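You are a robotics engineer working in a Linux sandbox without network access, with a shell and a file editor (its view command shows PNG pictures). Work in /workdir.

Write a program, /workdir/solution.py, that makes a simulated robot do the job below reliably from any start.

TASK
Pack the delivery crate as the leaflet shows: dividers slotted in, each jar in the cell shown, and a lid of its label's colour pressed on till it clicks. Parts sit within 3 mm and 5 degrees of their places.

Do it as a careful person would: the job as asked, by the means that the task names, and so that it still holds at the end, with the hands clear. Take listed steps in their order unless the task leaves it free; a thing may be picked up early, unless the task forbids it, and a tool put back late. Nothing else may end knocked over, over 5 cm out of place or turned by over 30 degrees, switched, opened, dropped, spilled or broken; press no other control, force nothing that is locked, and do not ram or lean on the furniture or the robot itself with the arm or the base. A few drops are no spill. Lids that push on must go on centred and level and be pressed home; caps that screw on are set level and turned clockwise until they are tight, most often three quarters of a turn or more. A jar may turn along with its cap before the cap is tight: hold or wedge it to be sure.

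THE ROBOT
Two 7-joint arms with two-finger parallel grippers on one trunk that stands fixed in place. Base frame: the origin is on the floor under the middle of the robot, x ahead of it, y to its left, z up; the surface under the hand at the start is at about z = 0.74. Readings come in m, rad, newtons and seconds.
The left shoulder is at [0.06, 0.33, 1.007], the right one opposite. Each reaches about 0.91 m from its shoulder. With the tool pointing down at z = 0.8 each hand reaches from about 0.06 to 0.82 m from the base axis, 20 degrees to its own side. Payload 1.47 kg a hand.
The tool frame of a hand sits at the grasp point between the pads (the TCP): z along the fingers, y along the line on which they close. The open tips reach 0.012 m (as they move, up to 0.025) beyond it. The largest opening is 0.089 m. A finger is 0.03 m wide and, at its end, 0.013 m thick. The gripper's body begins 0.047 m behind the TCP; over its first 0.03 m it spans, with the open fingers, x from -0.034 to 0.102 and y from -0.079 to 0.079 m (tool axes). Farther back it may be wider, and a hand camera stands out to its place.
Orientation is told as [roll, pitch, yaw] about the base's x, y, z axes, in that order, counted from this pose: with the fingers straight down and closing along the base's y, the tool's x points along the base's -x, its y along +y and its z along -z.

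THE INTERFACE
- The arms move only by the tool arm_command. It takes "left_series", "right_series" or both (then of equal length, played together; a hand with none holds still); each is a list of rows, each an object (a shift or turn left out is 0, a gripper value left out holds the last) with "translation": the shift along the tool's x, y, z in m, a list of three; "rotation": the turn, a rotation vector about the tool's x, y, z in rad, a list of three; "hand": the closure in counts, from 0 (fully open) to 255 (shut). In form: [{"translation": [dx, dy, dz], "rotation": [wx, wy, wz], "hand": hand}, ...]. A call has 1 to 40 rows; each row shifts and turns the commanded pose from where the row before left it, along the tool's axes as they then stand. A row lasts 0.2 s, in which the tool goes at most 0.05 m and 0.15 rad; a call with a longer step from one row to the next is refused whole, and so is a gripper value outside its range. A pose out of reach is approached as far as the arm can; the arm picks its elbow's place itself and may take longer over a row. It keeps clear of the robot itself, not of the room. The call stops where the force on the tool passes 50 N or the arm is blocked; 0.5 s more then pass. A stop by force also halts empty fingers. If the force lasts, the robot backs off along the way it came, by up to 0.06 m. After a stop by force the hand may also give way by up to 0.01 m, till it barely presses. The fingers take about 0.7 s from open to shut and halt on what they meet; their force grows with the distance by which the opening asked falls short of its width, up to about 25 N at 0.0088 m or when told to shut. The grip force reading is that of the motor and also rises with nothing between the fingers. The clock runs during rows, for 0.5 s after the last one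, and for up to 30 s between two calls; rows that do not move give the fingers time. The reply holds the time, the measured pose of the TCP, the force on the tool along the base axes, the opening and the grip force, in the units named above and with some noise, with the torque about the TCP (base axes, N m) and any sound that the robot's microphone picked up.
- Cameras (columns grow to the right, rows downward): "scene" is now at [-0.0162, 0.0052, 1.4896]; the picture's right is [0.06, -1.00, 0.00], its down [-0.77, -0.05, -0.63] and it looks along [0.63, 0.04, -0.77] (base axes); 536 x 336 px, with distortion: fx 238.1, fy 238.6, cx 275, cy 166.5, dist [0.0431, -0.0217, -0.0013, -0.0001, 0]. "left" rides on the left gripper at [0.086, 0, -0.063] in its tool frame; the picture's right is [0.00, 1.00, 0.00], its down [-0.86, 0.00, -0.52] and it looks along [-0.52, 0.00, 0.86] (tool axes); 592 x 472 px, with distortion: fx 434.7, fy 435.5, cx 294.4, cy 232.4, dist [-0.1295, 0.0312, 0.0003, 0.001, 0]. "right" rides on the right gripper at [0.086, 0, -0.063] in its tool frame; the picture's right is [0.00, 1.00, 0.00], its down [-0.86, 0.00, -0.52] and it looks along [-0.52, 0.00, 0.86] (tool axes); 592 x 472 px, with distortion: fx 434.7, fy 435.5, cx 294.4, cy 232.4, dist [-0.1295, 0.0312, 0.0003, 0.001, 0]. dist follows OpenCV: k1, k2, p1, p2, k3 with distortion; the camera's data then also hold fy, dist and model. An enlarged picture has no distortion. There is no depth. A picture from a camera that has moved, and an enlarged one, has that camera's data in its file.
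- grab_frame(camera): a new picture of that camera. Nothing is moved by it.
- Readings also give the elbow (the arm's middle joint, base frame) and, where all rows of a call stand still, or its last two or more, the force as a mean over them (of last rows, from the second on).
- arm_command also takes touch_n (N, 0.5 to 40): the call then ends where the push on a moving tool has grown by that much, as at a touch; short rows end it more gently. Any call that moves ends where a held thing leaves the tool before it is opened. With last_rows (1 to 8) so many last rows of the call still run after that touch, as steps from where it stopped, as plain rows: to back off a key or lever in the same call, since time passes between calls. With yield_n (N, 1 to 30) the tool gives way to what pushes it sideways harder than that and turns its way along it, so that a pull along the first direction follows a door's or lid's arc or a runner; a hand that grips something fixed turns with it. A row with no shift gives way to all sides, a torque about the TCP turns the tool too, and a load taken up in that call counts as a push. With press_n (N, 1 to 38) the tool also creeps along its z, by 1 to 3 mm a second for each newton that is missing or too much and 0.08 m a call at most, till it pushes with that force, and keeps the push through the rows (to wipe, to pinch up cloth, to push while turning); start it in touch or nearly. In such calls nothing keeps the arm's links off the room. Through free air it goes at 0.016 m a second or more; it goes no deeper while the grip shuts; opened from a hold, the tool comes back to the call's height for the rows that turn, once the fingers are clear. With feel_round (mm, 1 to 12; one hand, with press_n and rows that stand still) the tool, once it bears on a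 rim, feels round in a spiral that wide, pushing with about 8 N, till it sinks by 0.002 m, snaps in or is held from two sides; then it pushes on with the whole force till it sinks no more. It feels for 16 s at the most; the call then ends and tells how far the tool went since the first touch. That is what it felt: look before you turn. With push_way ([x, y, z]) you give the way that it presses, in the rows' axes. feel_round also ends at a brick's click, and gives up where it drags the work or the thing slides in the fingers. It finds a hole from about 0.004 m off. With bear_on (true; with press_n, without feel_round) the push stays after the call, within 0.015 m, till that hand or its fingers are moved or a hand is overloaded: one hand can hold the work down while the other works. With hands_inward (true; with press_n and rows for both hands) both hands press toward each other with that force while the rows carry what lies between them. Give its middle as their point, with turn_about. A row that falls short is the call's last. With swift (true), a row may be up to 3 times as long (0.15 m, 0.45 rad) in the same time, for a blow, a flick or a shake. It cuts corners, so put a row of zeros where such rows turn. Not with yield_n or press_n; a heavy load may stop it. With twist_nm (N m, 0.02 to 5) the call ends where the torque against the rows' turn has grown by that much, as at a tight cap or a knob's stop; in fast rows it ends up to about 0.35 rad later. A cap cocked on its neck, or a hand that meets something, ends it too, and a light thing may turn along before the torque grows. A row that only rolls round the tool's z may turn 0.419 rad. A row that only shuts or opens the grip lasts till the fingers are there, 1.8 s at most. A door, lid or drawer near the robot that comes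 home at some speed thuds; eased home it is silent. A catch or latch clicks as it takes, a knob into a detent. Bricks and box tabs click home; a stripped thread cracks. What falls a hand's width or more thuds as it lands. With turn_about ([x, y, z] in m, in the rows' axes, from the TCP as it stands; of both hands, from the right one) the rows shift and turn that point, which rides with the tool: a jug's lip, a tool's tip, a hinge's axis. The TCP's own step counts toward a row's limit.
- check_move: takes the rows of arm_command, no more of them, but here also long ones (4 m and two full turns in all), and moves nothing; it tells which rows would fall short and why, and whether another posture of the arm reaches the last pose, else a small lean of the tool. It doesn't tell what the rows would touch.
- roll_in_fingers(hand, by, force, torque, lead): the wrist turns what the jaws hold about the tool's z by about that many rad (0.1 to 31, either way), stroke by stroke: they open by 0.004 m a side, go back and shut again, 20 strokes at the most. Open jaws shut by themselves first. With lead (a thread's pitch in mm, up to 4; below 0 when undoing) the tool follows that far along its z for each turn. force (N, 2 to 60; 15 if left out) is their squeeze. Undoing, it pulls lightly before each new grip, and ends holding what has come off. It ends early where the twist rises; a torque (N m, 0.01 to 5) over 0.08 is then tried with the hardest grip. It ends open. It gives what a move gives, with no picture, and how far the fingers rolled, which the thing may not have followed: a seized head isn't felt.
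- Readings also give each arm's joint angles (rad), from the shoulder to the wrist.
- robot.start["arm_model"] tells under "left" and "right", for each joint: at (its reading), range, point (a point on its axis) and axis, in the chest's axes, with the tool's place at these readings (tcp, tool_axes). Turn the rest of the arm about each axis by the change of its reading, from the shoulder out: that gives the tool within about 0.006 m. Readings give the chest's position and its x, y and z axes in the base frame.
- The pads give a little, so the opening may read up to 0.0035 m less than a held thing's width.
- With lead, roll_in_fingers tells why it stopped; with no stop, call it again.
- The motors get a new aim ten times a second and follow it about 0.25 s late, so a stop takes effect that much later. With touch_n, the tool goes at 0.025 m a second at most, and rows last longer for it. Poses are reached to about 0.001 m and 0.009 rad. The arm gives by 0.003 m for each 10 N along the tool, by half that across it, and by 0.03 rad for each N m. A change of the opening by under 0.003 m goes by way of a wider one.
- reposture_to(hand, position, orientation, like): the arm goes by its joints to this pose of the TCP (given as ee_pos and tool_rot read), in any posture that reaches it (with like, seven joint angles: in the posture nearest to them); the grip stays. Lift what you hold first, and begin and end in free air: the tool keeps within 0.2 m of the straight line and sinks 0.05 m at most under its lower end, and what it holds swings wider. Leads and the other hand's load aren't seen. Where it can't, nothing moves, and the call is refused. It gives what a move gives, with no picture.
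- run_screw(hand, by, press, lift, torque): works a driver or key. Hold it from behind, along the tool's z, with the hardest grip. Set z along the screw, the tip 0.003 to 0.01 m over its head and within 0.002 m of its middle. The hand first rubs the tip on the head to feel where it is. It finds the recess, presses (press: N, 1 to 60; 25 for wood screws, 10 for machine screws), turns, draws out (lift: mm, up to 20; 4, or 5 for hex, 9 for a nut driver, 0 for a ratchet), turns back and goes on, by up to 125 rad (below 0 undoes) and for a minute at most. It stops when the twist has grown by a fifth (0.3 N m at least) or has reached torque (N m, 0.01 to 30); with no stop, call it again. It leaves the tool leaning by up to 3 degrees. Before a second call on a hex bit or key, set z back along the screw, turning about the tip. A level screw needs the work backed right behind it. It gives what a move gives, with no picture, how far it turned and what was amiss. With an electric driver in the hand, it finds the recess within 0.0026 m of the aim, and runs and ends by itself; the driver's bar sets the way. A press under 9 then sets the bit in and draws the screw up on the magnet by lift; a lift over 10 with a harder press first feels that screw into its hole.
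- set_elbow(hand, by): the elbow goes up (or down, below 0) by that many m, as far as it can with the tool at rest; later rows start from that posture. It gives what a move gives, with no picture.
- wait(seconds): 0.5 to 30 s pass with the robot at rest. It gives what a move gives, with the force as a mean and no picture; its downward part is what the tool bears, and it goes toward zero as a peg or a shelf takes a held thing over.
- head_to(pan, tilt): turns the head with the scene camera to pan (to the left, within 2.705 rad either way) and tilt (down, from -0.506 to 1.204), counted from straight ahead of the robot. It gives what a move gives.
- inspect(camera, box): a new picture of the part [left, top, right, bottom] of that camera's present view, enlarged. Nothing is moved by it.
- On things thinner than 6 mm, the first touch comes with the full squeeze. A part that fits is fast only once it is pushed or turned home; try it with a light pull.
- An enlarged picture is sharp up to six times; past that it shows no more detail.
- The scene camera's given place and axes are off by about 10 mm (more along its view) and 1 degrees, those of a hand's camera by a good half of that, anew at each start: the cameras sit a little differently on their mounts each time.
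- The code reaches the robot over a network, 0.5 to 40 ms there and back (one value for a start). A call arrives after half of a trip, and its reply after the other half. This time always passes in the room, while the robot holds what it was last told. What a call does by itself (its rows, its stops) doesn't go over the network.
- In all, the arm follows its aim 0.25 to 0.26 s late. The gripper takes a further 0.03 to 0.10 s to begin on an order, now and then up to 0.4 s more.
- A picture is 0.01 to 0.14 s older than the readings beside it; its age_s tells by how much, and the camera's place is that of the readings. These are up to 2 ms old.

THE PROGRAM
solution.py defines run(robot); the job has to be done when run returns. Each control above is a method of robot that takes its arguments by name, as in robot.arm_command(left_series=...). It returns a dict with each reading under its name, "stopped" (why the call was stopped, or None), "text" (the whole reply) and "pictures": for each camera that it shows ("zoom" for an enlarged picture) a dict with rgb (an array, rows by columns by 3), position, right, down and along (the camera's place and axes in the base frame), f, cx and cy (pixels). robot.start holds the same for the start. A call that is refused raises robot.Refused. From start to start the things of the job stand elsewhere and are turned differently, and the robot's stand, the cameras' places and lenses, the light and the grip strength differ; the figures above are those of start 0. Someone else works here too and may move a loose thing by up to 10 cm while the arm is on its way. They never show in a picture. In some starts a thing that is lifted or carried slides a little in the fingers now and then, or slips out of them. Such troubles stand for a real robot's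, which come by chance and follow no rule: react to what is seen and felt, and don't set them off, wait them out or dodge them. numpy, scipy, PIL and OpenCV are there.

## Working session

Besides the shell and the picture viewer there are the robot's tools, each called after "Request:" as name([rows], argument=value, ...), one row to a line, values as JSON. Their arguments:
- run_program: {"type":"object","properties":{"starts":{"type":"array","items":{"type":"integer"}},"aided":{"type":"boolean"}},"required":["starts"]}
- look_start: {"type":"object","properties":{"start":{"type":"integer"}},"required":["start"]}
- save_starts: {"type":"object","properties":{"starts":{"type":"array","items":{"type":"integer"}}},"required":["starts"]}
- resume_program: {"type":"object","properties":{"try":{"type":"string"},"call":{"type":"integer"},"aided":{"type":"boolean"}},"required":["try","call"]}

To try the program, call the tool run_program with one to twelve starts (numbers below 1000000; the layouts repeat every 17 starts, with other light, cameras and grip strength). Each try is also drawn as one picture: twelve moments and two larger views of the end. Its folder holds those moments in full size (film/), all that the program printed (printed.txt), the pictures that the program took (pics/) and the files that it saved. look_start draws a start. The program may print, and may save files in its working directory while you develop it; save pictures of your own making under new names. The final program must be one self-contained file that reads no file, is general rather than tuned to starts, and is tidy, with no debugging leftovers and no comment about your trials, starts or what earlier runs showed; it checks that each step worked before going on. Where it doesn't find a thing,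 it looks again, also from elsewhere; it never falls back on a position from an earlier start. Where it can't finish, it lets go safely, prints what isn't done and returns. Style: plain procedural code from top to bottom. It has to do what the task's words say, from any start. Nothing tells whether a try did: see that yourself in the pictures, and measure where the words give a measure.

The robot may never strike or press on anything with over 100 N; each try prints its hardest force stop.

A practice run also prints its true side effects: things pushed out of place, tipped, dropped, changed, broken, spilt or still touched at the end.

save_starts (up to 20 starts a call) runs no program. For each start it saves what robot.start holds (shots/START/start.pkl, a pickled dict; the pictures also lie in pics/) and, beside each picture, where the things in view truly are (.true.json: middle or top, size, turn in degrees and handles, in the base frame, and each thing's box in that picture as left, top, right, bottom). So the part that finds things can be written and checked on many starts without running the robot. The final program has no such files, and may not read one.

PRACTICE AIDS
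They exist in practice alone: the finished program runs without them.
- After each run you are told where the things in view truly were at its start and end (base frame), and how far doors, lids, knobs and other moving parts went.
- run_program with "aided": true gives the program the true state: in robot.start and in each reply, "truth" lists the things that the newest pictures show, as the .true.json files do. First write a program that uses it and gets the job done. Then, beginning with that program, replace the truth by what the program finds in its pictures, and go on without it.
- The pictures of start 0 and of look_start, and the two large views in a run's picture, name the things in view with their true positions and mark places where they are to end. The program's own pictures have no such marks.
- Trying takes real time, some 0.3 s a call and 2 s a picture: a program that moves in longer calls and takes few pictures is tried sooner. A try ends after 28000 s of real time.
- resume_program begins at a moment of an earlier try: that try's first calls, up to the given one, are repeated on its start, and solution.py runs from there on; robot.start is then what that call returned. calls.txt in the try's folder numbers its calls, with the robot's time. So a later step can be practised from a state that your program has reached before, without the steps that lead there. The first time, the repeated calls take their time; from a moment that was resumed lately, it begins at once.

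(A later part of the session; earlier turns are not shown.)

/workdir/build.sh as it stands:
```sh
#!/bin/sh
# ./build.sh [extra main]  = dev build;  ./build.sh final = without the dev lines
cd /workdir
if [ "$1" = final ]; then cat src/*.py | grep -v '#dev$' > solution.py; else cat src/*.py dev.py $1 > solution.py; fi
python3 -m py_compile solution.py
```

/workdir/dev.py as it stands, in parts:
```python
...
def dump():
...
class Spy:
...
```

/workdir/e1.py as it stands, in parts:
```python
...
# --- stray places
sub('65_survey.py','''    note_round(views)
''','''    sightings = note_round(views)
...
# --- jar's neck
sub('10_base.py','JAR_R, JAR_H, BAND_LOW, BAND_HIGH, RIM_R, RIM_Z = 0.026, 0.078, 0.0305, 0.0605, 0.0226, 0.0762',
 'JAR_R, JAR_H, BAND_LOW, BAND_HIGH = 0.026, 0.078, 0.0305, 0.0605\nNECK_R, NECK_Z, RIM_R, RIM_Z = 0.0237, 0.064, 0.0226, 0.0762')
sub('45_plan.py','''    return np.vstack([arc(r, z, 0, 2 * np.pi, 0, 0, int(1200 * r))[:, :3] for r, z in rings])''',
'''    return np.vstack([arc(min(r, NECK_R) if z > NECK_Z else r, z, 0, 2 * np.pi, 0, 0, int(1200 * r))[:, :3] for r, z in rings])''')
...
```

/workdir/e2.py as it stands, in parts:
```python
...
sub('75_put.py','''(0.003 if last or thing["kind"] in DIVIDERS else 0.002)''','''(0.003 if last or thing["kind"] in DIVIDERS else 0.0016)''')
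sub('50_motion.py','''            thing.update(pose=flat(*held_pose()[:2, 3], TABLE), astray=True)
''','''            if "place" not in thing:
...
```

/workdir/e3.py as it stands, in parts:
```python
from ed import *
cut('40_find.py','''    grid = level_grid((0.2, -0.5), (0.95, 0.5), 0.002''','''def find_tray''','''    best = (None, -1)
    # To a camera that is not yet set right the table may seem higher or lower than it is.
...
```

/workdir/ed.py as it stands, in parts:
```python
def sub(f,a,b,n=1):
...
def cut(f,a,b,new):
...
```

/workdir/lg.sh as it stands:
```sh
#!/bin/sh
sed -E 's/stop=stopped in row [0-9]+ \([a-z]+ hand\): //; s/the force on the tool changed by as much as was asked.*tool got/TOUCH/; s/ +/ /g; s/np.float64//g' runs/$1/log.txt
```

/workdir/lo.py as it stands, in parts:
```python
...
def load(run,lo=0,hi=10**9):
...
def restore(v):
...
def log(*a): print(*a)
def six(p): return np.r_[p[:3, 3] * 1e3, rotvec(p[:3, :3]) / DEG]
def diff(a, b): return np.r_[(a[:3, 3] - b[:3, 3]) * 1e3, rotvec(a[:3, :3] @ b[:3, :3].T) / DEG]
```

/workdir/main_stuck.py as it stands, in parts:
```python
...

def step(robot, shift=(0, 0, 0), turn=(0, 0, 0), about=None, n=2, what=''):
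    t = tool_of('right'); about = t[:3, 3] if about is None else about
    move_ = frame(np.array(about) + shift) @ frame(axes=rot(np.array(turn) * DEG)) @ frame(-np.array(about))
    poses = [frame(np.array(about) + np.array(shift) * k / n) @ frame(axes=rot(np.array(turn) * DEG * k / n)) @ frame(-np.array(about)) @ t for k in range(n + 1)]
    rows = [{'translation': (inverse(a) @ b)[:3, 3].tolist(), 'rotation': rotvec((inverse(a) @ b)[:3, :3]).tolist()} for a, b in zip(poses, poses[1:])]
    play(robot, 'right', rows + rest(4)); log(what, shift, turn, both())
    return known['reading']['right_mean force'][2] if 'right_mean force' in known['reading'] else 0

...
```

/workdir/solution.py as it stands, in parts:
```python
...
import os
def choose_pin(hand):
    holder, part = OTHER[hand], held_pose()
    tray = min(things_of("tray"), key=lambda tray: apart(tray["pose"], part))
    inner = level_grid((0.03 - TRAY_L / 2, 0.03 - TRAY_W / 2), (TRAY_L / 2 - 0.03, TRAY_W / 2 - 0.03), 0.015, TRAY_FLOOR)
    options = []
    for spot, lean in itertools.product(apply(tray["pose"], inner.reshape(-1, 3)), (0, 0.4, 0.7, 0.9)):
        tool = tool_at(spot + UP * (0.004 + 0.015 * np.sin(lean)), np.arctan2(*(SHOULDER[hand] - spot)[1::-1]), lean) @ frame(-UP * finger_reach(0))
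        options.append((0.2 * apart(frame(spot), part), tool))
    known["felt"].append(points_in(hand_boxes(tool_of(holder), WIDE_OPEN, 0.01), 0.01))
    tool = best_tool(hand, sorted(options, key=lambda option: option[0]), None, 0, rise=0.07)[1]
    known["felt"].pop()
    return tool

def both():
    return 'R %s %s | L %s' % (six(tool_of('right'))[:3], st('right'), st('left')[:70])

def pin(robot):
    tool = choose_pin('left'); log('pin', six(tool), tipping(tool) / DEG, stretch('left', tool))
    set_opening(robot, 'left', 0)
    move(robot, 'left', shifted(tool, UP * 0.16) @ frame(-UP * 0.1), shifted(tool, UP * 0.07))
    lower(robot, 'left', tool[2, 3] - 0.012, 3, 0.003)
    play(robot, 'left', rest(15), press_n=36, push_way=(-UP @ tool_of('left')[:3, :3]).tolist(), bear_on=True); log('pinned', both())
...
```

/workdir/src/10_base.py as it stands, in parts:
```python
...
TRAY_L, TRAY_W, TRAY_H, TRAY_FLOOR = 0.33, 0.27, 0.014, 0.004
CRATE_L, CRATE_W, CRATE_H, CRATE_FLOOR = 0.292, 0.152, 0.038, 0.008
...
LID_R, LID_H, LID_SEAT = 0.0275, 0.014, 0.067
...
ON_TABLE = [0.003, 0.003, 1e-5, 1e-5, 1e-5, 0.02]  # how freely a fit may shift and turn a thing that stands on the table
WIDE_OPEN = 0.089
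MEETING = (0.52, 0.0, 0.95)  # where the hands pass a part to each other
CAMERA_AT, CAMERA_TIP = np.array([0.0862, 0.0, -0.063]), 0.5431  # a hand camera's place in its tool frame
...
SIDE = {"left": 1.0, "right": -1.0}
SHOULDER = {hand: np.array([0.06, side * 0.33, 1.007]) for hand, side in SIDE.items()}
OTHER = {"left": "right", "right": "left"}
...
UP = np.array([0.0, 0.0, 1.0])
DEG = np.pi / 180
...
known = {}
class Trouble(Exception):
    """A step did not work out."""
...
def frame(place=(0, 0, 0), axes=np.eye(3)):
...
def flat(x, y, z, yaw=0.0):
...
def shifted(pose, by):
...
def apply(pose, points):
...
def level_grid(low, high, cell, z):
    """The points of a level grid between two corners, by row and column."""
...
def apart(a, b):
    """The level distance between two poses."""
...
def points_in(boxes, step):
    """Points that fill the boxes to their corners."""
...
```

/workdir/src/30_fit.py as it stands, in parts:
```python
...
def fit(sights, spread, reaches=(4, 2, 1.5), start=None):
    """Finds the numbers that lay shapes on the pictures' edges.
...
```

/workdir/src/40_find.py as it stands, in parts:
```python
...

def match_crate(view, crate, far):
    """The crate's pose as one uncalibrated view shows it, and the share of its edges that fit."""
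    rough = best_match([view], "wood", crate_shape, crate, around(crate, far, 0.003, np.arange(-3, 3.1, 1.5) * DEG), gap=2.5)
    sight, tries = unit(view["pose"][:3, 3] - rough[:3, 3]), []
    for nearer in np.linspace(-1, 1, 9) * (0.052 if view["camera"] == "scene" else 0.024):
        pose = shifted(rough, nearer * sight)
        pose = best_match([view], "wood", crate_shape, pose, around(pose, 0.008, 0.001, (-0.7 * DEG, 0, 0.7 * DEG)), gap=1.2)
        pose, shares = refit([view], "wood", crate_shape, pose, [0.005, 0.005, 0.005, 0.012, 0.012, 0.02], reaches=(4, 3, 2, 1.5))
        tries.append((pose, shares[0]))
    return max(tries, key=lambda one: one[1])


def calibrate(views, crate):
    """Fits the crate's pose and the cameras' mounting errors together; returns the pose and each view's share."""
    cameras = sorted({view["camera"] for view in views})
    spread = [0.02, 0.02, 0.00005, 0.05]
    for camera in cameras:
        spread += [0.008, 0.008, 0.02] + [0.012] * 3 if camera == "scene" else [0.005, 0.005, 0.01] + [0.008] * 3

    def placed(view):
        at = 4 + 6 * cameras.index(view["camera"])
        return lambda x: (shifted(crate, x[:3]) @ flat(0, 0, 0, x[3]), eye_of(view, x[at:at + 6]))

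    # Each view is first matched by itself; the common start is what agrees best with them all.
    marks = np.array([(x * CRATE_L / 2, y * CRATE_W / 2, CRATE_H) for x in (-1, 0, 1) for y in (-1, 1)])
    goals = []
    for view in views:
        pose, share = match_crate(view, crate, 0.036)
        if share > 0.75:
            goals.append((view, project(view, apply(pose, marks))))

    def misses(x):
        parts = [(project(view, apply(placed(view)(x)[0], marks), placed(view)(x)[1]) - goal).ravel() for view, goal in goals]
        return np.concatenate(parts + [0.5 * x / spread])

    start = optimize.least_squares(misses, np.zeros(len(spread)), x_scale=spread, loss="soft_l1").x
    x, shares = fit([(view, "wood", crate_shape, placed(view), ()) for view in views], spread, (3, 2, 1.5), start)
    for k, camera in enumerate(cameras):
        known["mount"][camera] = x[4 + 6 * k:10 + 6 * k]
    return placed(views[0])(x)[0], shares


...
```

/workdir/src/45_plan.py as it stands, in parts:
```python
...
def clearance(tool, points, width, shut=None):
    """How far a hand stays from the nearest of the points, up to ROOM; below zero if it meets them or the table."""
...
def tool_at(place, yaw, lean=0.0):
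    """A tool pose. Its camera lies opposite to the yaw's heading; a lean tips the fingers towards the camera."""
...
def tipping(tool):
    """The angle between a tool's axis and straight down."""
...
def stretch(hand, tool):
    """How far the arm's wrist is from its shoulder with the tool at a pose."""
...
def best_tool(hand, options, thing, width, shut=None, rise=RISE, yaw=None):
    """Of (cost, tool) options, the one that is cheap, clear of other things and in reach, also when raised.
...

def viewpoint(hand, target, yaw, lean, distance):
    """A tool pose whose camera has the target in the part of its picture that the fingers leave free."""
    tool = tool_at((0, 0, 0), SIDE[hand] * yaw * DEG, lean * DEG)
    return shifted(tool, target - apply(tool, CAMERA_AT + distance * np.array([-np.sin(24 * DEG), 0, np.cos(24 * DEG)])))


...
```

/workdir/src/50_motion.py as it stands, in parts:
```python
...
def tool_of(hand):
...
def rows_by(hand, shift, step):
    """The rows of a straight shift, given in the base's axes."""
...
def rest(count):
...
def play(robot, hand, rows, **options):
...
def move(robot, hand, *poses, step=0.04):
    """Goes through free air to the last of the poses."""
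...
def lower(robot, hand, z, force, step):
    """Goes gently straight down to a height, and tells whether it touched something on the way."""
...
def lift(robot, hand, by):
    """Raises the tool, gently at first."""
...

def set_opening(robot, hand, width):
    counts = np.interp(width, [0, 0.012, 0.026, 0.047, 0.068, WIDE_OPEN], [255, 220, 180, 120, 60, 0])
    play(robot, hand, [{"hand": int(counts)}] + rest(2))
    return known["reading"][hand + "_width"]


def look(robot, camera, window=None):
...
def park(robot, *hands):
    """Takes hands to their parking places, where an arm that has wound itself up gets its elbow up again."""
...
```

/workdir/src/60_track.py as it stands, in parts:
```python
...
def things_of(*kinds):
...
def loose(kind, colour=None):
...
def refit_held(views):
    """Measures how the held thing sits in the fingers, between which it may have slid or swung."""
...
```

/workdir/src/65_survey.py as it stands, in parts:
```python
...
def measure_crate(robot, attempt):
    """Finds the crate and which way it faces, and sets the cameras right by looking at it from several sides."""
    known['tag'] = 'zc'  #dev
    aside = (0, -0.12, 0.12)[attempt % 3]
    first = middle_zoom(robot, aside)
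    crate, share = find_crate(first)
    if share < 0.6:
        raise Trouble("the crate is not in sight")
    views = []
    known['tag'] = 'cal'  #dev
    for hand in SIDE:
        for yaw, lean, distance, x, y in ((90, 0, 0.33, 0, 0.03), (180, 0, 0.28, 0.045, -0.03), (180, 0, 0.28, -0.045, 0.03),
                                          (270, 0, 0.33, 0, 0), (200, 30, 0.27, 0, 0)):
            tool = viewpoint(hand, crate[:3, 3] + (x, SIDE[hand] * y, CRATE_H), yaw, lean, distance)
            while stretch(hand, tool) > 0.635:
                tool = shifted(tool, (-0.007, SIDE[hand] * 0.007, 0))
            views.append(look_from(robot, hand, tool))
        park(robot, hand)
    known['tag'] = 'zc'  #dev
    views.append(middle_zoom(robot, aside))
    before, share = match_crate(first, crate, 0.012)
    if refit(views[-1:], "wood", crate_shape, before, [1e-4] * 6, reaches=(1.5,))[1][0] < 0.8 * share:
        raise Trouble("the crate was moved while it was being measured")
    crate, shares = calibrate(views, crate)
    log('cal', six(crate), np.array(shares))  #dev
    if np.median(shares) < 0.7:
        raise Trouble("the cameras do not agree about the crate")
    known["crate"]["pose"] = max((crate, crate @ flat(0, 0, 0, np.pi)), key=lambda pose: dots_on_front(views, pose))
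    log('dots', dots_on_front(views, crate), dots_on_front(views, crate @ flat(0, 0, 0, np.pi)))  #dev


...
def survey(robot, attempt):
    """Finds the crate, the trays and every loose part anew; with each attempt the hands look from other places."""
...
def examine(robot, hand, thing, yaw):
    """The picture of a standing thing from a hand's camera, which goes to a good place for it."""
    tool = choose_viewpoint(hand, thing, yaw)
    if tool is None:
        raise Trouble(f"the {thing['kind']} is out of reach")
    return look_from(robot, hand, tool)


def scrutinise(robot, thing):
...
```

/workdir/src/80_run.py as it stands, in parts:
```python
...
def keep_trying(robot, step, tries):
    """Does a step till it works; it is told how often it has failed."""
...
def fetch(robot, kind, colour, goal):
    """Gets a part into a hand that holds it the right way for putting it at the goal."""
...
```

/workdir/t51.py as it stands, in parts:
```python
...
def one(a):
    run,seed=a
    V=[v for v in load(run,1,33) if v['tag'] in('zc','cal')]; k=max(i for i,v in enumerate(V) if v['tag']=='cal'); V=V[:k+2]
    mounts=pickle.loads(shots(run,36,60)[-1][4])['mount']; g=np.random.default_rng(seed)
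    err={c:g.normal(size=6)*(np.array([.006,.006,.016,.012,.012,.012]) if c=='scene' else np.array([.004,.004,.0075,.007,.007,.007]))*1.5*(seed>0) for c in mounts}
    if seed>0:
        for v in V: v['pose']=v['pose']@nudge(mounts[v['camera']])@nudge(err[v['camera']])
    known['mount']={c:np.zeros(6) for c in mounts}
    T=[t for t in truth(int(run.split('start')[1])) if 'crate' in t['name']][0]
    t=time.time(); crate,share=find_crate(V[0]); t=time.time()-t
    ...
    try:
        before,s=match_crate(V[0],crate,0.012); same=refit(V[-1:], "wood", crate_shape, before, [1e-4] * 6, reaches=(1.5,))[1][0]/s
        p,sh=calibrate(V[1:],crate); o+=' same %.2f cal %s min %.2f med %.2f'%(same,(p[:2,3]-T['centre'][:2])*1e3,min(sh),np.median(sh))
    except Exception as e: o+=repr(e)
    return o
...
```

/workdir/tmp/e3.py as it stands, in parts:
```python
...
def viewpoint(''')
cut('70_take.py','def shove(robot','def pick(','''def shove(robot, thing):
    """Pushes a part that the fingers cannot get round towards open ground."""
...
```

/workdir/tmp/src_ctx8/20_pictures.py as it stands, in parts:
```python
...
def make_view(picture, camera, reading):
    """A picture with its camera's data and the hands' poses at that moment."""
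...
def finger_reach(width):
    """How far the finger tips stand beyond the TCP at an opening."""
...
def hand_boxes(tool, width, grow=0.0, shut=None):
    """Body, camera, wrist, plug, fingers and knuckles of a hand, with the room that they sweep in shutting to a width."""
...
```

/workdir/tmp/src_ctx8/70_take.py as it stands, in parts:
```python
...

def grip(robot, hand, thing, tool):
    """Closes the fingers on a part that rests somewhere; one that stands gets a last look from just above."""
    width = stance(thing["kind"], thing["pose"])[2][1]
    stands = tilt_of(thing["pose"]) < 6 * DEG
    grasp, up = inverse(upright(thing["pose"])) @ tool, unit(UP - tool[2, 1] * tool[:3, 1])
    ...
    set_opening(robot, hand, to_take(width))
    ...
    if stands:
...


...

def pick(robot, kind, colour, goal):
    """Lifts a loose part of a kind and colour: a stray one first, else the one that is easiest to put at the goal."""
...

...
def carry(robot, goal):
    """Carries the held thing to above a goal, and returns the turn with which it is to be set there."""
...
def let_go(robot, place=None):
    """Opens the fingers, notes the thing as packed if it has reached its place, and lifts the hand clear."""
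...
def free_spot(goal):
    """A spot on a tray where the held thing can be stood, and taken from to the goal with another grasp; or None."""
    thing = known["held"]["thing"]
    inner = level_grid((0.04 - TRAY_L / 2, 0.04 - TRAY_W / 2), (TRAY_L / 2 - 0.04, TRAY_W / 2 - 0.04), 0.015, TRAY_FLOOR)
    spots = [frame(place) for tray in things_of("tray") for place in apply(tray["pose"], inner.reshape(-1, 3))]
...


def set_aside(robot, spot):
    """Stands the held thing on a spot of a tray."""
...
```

```bash
cd /workdir && for s in 102 105 109 114 116; do ./lg.sh 017_start$s | head -2 | cut -c1-150; done; python3 - <<'EOF'
exec(open("/workdir/lo.py").read())
print([(v['tag'],v['call']) for v in load('017_start102',1,36)])
EOF
```

```text
 21.5 #8 short [ 3.49 0.59 -0.43 -0.11 0.3 -0.34] [0.67, 0.836, 0.017, 0.805, -0.009, 1.504, 0.675]
 26.1 #12 short [-3.33 0.92 -2.59 -0.01 -0.2 0.14] [0.682, 0.305, 0.024, 1.646, -0.01, 1.187, 0.712]
 17.2 #6 short [-1.12 -1.88 5.16 -0.12 0.01 -0.24] [-0.093, 0.384, 0.86, 1.527, -0.293, 1.365, -0.78]
 23.6 #10 short [-0.6 2.08 -4.94 0.22 -0.2 0.19] [0.19, 0.595, 0.522, 1.295, -0.297, 1.325, 0.712]
 8.6 #3 short [-2.22 2.51 -1.62 0.1 -0.01 -0.02] [0.482, -0.946, -0.728, 2.304, -0.571, 1.628, -1.609]
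 20.5 #8 short [ 3.01 -1.77 0.53 0.1 -0.01 -0. ] [0.457, 0.353, 0.173, 1.445, -0.063, 1.349, -0.937]
 35.3 #16 short [ 3.18 1.48 -1.62 -0.01 0.29 -0.35] [0.744, -1.124, -0.799, 2.255, -0.723, 1.791, -1.438]
 44.4 #20 short [ 2.61 -1.47 2.11 0.11 -0.18 -0.4 ] [-0.14, 0.379, 0.853, 1.543, -0.29, 1.351, -0.82]
 21.1 #9 short [ 0.88 0.31 -3.8 -0.19 0.09 -0.03] [0.571, 0.126, 0.017, 1.888, 0.002, 1.127, 0.588]
 27.6 #13 short [-0.38 0. 3.62 0.17 -0.31 -0.19] [0.6, 0.112, -0.058, 1.754, 0.0, 1.274, 2.11]
[('zc', 4), ('cal', 6), ('cal', 10), ('cal', 14), ('cal', 16), ('cal', 18), ('cal', 24), ('cal', 28), ('cal', 30), ('cal', 32), ('cal', 34)]
```

```bash
cd /workdir && cat > e4.py <<'EOF'
from ed import *
sub('40_find.py','''def match_crate(view, crate, far):
    """The crate's pose as one uncalibrated view shows it, and the share of its edges that fit."""''','''def match_crate(view, crate, far):
    """The crate's pose as one uncalibrated view shows it, no farther off than given, and the share of its edges that fit."""''')
sub('40_find.py','''    for nearer in np.linspace(-1, 1, 9) * (0.052 if view["camera"] == "scene" else 0.024):''','''    for nearer in np.arange(-2 * far / 3, 2 * far / 3 + 0.003, 0.006) * (2.2 if view["camera"] == "scene" else 1):''')
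sub('40_find.py','def calibrate(views, crate):','def calibrate(views, crate, far):')
sub('40_find.py','match_crate(view, crate, 0.036)','match_crate(view, crate, far)')
sub('65_survey.py','match_crate(first, crate, 0.012)','match_crate(first, crate, 0.036)')
sub('65_survey.py','calibrate(views, crate)','calibrate(views, crate, 0.054 if attempt else 0.036)')
sub('65_survey.py','''    aside = (0, -0.12, 0.12)[attempt % 3]
    first''','''    aside = (0, -0.12, 0.12)[attempt % 3]
    known["mount"] = {camera: np.zeros(6) for camera in known["mount"]}
    first''')
EOF
python3 e4.py; sed -i 's/load(run,1,33)/load(run,1,44)/; s/calibrate(V\[1:\],crate)/calibrate(V[1:],crate,0.054)/; s/crate,0.012)/crate,0.036)/; s/shots(run,36,60)/shots(run,44,70)/' t51.py;  export OMP_NUM_THREADS=1 OPENBLAS_NUM_THREADS=1; time python3 t51.py; for s in 31 99; do ./lg.sh 019_start$s | sed -n '/pinned/,$p' | sed -E 's/\(0, 0, 0\) //; s/stop=None //g; s/ T=[^|]*$//' | cut -c1-150 | tail -n 12; done
```

```text
018_start82 err z [ 0. -0. -0.] find 0.94 [-30.59  -9.39] 6s same 0.99 cal [-0.54  1.  ] min 0.82 med 0.95
018_start82 err z [  4.   4. -12.] find 0.94 [11.9   6.69] 9s same 1.00 cal [-0.54  1.01] min 0.82 med 0.95
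017_start102 err z [-5.  3. 11.] find 0.96 [ 8.26 -4.74] 3s same 1.00 cal [-0.72  0.63] min 0.90 med 0.96
017_start103 err z [  5. -10. -25.] find 0.98 [-3.69 -8.16] 9s same 1.00 cal [-0.88 -0.21] min 0.84 med 0.97
017_start104 err z [ 19. -18. -36.] find 0.84 [33.77 29.94] 14s same 1.02 cal [-0.3  -0.77] min 0.92 med 0.96
017_start105 err z [-3.  8.  5.] find 0.97 [-51.57   3.74] 4s same 1.00 cal [-1.29  0.28] min 0.87 med 0.96
017_start107 err z [-29.   3. -14.] find 0.99 [20.5  -8.36] 9s same 0.99 cal [-0.1   1.57] min 0.23 med 0.72
017_start109 err z [-3. -6. -1.] find 0.97 [22.14 23.23] 3s same 1.00 cal [-0.38 -0.9 ] min 0.93 med 0.97
017_start111 err z [-15.  11. -16.] find 0.97 [-7.44 -6.09] 3s same 0.99 cal [-0.05  0.15] min 0.88 med 0.97
017_start113 err z [-19.  -4.  20.] find 0.98 [-22.36  10.68] 6s same 0.99 cal [-0.33  0.22] min 0.69 med 0.95
017_start114 err z [ -9.   5. -23.] find 0.97 [-23.85  -2.99] 2s same 0.99 cal [0.31 0.39] min 0.88 med 0.96
017_start115 err z [14.  8. -9.] find 0.88 [  9.25 -17.3 ] 3s same 0.99 cal [-0.09  0.23] min 0.81 med 0.98
017_start116 err z [  8.  -1. -22.] find 0.86 [27.35  4.59] 10s same 0.99 cal [-0.17  0.53] min 0.84 med 0.94
017_start117 err z [11. -6. 17.] find 0.98 [-13.3    7.25] 7s same 0.99 cal [-0.62 -0.12] min 0.79 med 0.94
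 197.0 #80 pinned R [ 647.65 -451.38 769.02] F=[5.76, -4.13, 0.01] T=[-0.01, -0.1, 0.13] w=54.3 g=20 | L F=[-10.58, 19.47, 29.97]
 198.7 #81 pull (0, 0, 0.003) R [ 647.65 -451.38 769.02] F=[8.24, -4.8, -3.64] T=[0.0, -0.14, 0.08] w=54.3 g=20 | L F=[-12.29, 23.25, 35.53]
 200.4 #82 pull (0, 0, 0.003) R [ 647.45 -451.88 769.12] F=[12.76, -6.08, -10.34] T=[-0.02, -0.17, 0.11] w=54.3 g=20 | L F=[-10.6, 21.04, 35.29]
 202.1 #83 pull (0, 0, 0.003) R [ 646.75 -453.08 769.12] F=[11.77, -6.68, -13.37] T=[-0.05, -0.21, 0.04] w=54.3 g=20 | L F=[-7.31, 15.2, 33.75]
 203.8 #84 pull (0, 0, 0.0015) R [ 645.95 -453.18 770.12] F=[11.49, -8.57, -14.28] T=[-0.04, -0.17, 0.09] w=54.3 g=20 | L F=[-7.43, 15.34, 33.68]
 205.5 #85 pull (0, 0, 0.0015) R [ 645.65 -453.28 770.62] F=[12.49, -7.82, -15.82] T=[-0.04, -0.17, 0.11] w=54.3 g=20 | L F=[-8.29, 15.85, 34.29]
 207.2 #86 pull (0, 0, 0.0015) R [ 645.45 -453.18 771.12] F=[12.47, -7.74, -18.27] T=[-0.07, -0.16, 0.08] w=54.3 g=20 | L F=[-8.41, 16.23, 34.34]
 209.2 #89 [7. 0. 0.] R [ 644.68 -455.19 773.76] F=[7.07, -5.92, -14.75] T=[-0.33, -0.14, 0.21] w=54.3 g=20 | L F=[-5.49, 11.91, 32.24]
 211.1 #90 [-7. -0. -0.] R [ 644.58 -453.29 775.96] F=[6.45, -6.44, -12.15] T=[0.32, -0.09, -0.15] w=54.3 g=20 | L F=[-5.13, 11.25, 32.08]
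 212.8 #91 pull (0, 0, 0.003) R [ 644.58 -453.19 776.06] F=[8.37, -6.94, -15.76] T=[0.3, -0.16, -0.17] w=54.3 g=20 | L F=[-6.17, 12.7, 32.81]
 214.6 #92 pull (0, 0, 0.0015) R [ 644.48 -453.19 776.16] F=[9.37, -7.27, -17.25] T=[0.25, -0.17, -0.17] w=54.3 g=19 | L F=[-6.24, 13.51, 33.18]
 216.0 #93 SLIP lid [ 642.88 -465.43 758.23 7.76 -0.54 -1. ] the held thing left the tool; the commanded pose is now the measured one F=[5.93, -10.93,
 204.7 #81 [0. 0. 8.] R [ 641.35 -456.18 775.07] F=[-0.29, -7.33, -12.96] T=[0.13, 0.06, -0.93] w=54.7 g=28 | L F=[-7.52, 16.65, 35.33]
 206.4 #82 pull (0, 0, 0.003) R [ 641.35 -456.18 775.17] F=[3.03, -8.37, -16.99] T=[0.06, 0.03, -0.89] w=54.7 g=28 | L F=[-8.52, 17.85, 36.0]
 208.1 #83 pull (0, 0, 0.0015) R [ 641.25 -456.18 775.37] F=[4.48, -8.09, -20.4] T=[0.12, 0.01, -0.83] w=54.7 g=28 | L F=[-8.84, 18.84, 36.39]
 210.0 #84 [0. 0. 8.] R [ 639.95 -456.68 776.37] F=[0.11, -7.14, -16.28] T=[0.1, 0.21, -1.12] w=54.7 g=28 | L F=[-4.5, 13.48, 34.47]
 212.3 #85 [ -0. -0. -16.] R [ 642.35 -455.38 777.07] F=[3.31, -9.29, -16.15] T=[-0.14, 0.03, 1.01] w=54.4 g=28 | L F=[-5.01, 14.05, 34.82]
 214.3 #86 [0. 0. 8.] R [ 640.95 -455.68 777.37] F=[1.2, -6.73, -15.69] T=[-0.11, 0.09, -0.98] w=54.8 g=28 | L F=[-4.5, 13.28, 34.25]
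 216.0 #87 pull (0, 0, 0.0015) R [ 640.95 -455.68 777.47] F=[1.06, -6.84, -16.99] T=[-0.07, 0.03, -0.99] w=54.8 g=28 | L F=[-4.93, 13.71, 34.53]
 217.7 #88 pull (0, 0, 0.0015) R [ 640.95 -455.68 777.77] F=[4.3, -7.37, -19.45] T=[-0.13, 0.07, -0.97] w=54.8 g=28 | L F=[-5.33, 14.71, 35.23]
 219.7 #89 [0. 0. 8.] R [ 641.65 -450.68 778.97] F=[0.64, -2.06, -20.07] T=[-0.17, 0.11, -1.14] w=54.8 g=28 | L F=[-5.95, 12.0, 35.53]
 222.0 #90 [ -0. -0. -16.] R [ 644.55 -450.38 780.77] F=[5.06, -5.45, -19.52] T=[-0.01, 0.0, 0.85] w=54.8 g=28 | L F=[-2.25, 6.6, 34.45]
 223.9 #91 [0. 0. 8.] R [ 642.95 -450.78 781.27] F=[3.75, -2.76, -19.11] T=[0.13, 0.15, -1.2] w=54.8 g=28 | L F=[-0.86, 5.78, 33.98]
 225.2 #92 SLIP lid [ 651.47 -445.67 774.68 0.25 -1.19 7.07] the held thing left the tool; the commanded pose is now the measured one F=[0.92, 1.67, 1
real	5m24.068s
user	10m18.298s
sys	0m12.690s
```

```bash
cd /workdir && cat > e5.py <<'EOF'
from ed import *
sub('65_survey.py','''    if np.median(shares) < 0.7:''','''    if any(np.median(np.compress([view["camera"] == camera for view in views], shares)) < 0.7 for camera in known["mount"]):''')
sub('45_plan.py','''def viewpoint(hand''','''def choose_pin(hand):
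    """The tool pose at which a hand's shut finger tips would hold down the tray next to the other hand; or None."""
    other = tool_of(OTHER[hand])
    spots = [spot for spot in tray_spots(0.03) if apart(spot, other) < 0.16]
    beside = np.vstack([points_in(hand_boxes(shifted(other, -UP * up), WIDE_OPEN, 0.01), 0.01) for up in (0, 0.07)])
    options = []
    for spot, lean in itertools.product(spots, (0, 0.4, 0.7, 0.9)):
        place = spot[:3, 3] + UP * (0.004 + 0.015 * np.sin(lean))
        tool = tool_at(place, np.arctan2(*(SHOULDER[hand] - place)[1::-1]), lean) @ frame(-UP * finger_reach(0))
        if stretch(hand, tool) < 0.64 and clearance(tool, beside, 0) > 0.001:
            options.append((0.2 * apart(spot, other), tool))
    return best_tool(hand, options, None, 0, rise=0.07)[1] if options else None


def tray_spots(margin):
    """Places all over the trays' floors, this far or farther from their edges."""
    half = np.array([TRAY_L, TRAY_W]) / 2 - margin
    return [frame(place) for tray in things_of("tray") for place in apply(tray["pose"], level_grid(-half, half, 0.015, TRAY_FLOOR).reshape(-1, 3))]


def viewpoint(hand''')
cut('70_take.py','''    inner = level_grid((0.04''','''    rooms = ''','''    spots = tray_spots(0.04)
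''')
sub('50_motion.py','''def set_opening(''','''def force_after(robot, hand, shift, still):
    """Makes a small shift, stands still for some rows and returns the force on the tool."""
    play(robot, hand, rows_by(hand, shift, 0.003) + rest(still))
    return np.array(known["reading"].get(hand + "_mean force", known["reading"][hand + "_contact_force"]))


def set_opening(''')
sub('70_take.py','''def pick(robot''','''def pull_free(robot):
    """Frees the held lid from a tray's rim on which it is jammed: a long, steady pull while the other hand holds the tray down."""
    puller = known["held"]["hand"]
    hand, pull = OTHER[puller], min(18, 0.8 * known["reading"][puller + "_grip_force"])
    force = force_after(robot, puller, -UP * 0.006, 4)
    start, tool = tool_of(puller), choose_pin(hand)
    try:
        if tool is None:
            raise Trouble("the tray cannot be held down")
        log('  pin', six(tool)[:3], tipping(tool) / DEG, pull)  #dev
        set_opening(robot, hand, 0)
        move(robot, hand, shifted(tool, UP * 0.16) @ frame(-UP * 0.1), shifted(tool, UP * 0.07))
        lower(robot, hand, tool[2, 3] - 0.012, 3, 0.003)
        play(robot, hand, rest(15), press_n=36, push_way=(-UP @ tool_of(hand)[:3, :3]).tolist(), bear_on=True)
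        for _ in range(80):
            force = force_after(robot, puller, (0.0003 * (force + UP * pull)).clip(-0.004, 0.004), 20)
            log('  pull', diff(tool_of(puller), start)[:3], force, known["reading"][puller + "_torque"], known["reading"][hand + "_contact_force"])  #dev
            if force[2] > -JAMMED and tool_of(puller)[2, 3] > start[2, 3] + 0.012:
                return
        raise Trouble("the lid does not come off the tray")
    except Trouble:
        if known["held"]:
            let_go(robot)
        raise
    finally:
        lift(robot, hand, 0.07)
        move(robot, hand, shifted(tool_of(hand), UP * 0.09) @ frame(-UP * 0.1))
        park(robot, hand)


def pick(robot''')
sub('70_take.py','''        grip(robot, hand, thing, tool)
    except Trouble:''','''        grip(robot, hand, thing, tool)
        if kind == "lid" and force_after(robot, hand, UP * 0.006, 5)[2] < -JAMMED:
            pull_free(robot)
    except Trouble:''')
sub('10_base.py','''WIDE_OPEN = 0.089
''','''JAMMED = 1.5  # a lid that pulls the hand down with more newtons than this is not free
WIDE_OPEN = 0.089
''')
# if no pin is possible the other hand has not moved
sub('70_take.py','''    try:
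        if tool is None:
            raise Trouble("the tray cannot be held down")
''','''    if tool is None:
        let_go(robot)
        raise Trouble("the tray cannot be held down")
    try:
''')
EOF
python3 e5.py; cat > main_stuck.py <<'EOF'


def run(robot):
    robot = Spy(robot)
    crate = {"kind": "crate", "pose": np.eye(4)}
    known.update(reading=robot.start, heard="", held=None, hand="right", crate=crate, things=[crate], tried=[], sought=[], felt=[],
                 offset={hand: np.zeros(6) for hand in SIDE}, mount={camera: np.zeros(6) for camera in ("left", "right", "scene")})
    for camera in known["mount"]:
        known["scene"] = make_view(robot.start["pictures"][camera], camera, robot.start)
    try:
        keep_trying(robot, withdraw, 2)
        for one in (measure_crate, read_leaflet, find_dividers, find_parts):
            keep_trying(robot, one, 5)
        thing = min(things_of('lid'), key=lambda t: apart(t['pose'], flat(.646, -.449, 0)))
        goal = known["crate"]["pose"] @ flat(0.035, 0.035, CRATE_FLOOR + LID_SEAT)
        def one(robot, attempt):
            if attempt: survey(robot, attempt - 1)
            for t in loose('lid', 'green'):
                if t is not thing: known['tried'] += [t['pose']] * 3
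            fetch(robot, 'lid', 'green', goal)
            carry(robot, goal)
            refit_held([look(robot, known['held']['hand'])])
            set_aside(robot, free_spot(goal))
        keep_trying(robot, one, 3)
        keep_trying(robot, withdraw, 2)
    except Trouble as trouble:
        print(f"Stopped because {trouble}.")
    finally:
        dump()
EOF
./build.sh main_stuck.py && python3 chk.py | grep -E "UNDEF|^unused \["; cat > t46.py <<'EOF'
exec(open("lo.py").read())
V=load('019_start14',78,79); restore(V[-1]); t=time.time(); p=choose_pin('left'); print(six(p),tipping(p)/DEG,time.time()-t)
EOF
python3 t46.py
```

```text
unused ['base64', 'rim_points', 'run', 'time']
[ 549.59 -359.8   775.29  128.16  -66.2    61.91] 51.566201561774086 0.49138832092285156
```

```bash
cd /workdir && ./build.sh && cat ev2.py
```

```text
exec(open("lo.py").read())
A=[]
for run in sorted(glob.glob('runs/'+sys.argv[1]+'*')):
    run=run[5:]; fs=sorted(glob.glob(f'runs/{run}/shots_*.pkl')); S=shots(run,int(fs[-2][-8:-4]) if len(fs)>1 else 0)
    E=[s for s in S if s[3]=='end']
    if not E: continue
    s=E[0]; T=s[5]; T=T['things'] if isinstance(T,dict) else T; known.update(pickle.loads(s[4]))
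    J=np.array([t['centre'][:2] for t in T if t['name'].endswith('label jar')]); d=[];e=[]
    for l in things_of('lid'):
        p=l['pose'][:2,3]; j=J[np.linalg.norm(J-p,axis=1).argmin()]; d.append(p-j); e.append(j-(known['crate']['pose']@l['place'])[:2,3])
    d=np.array(d)*1e3; e=np.array(e)*1e3; c=[t for t in T if 'crate' in t['name']][0]['centre'][:2]
    print(run,'own-true mean',d.mean(0),'sd',d.std(0),'crate',(known['crate']['pose'][:2,3]-c)*1e3,'true err',np.linalg.norm(e+d.mean(0),axis=1).round(1))
```

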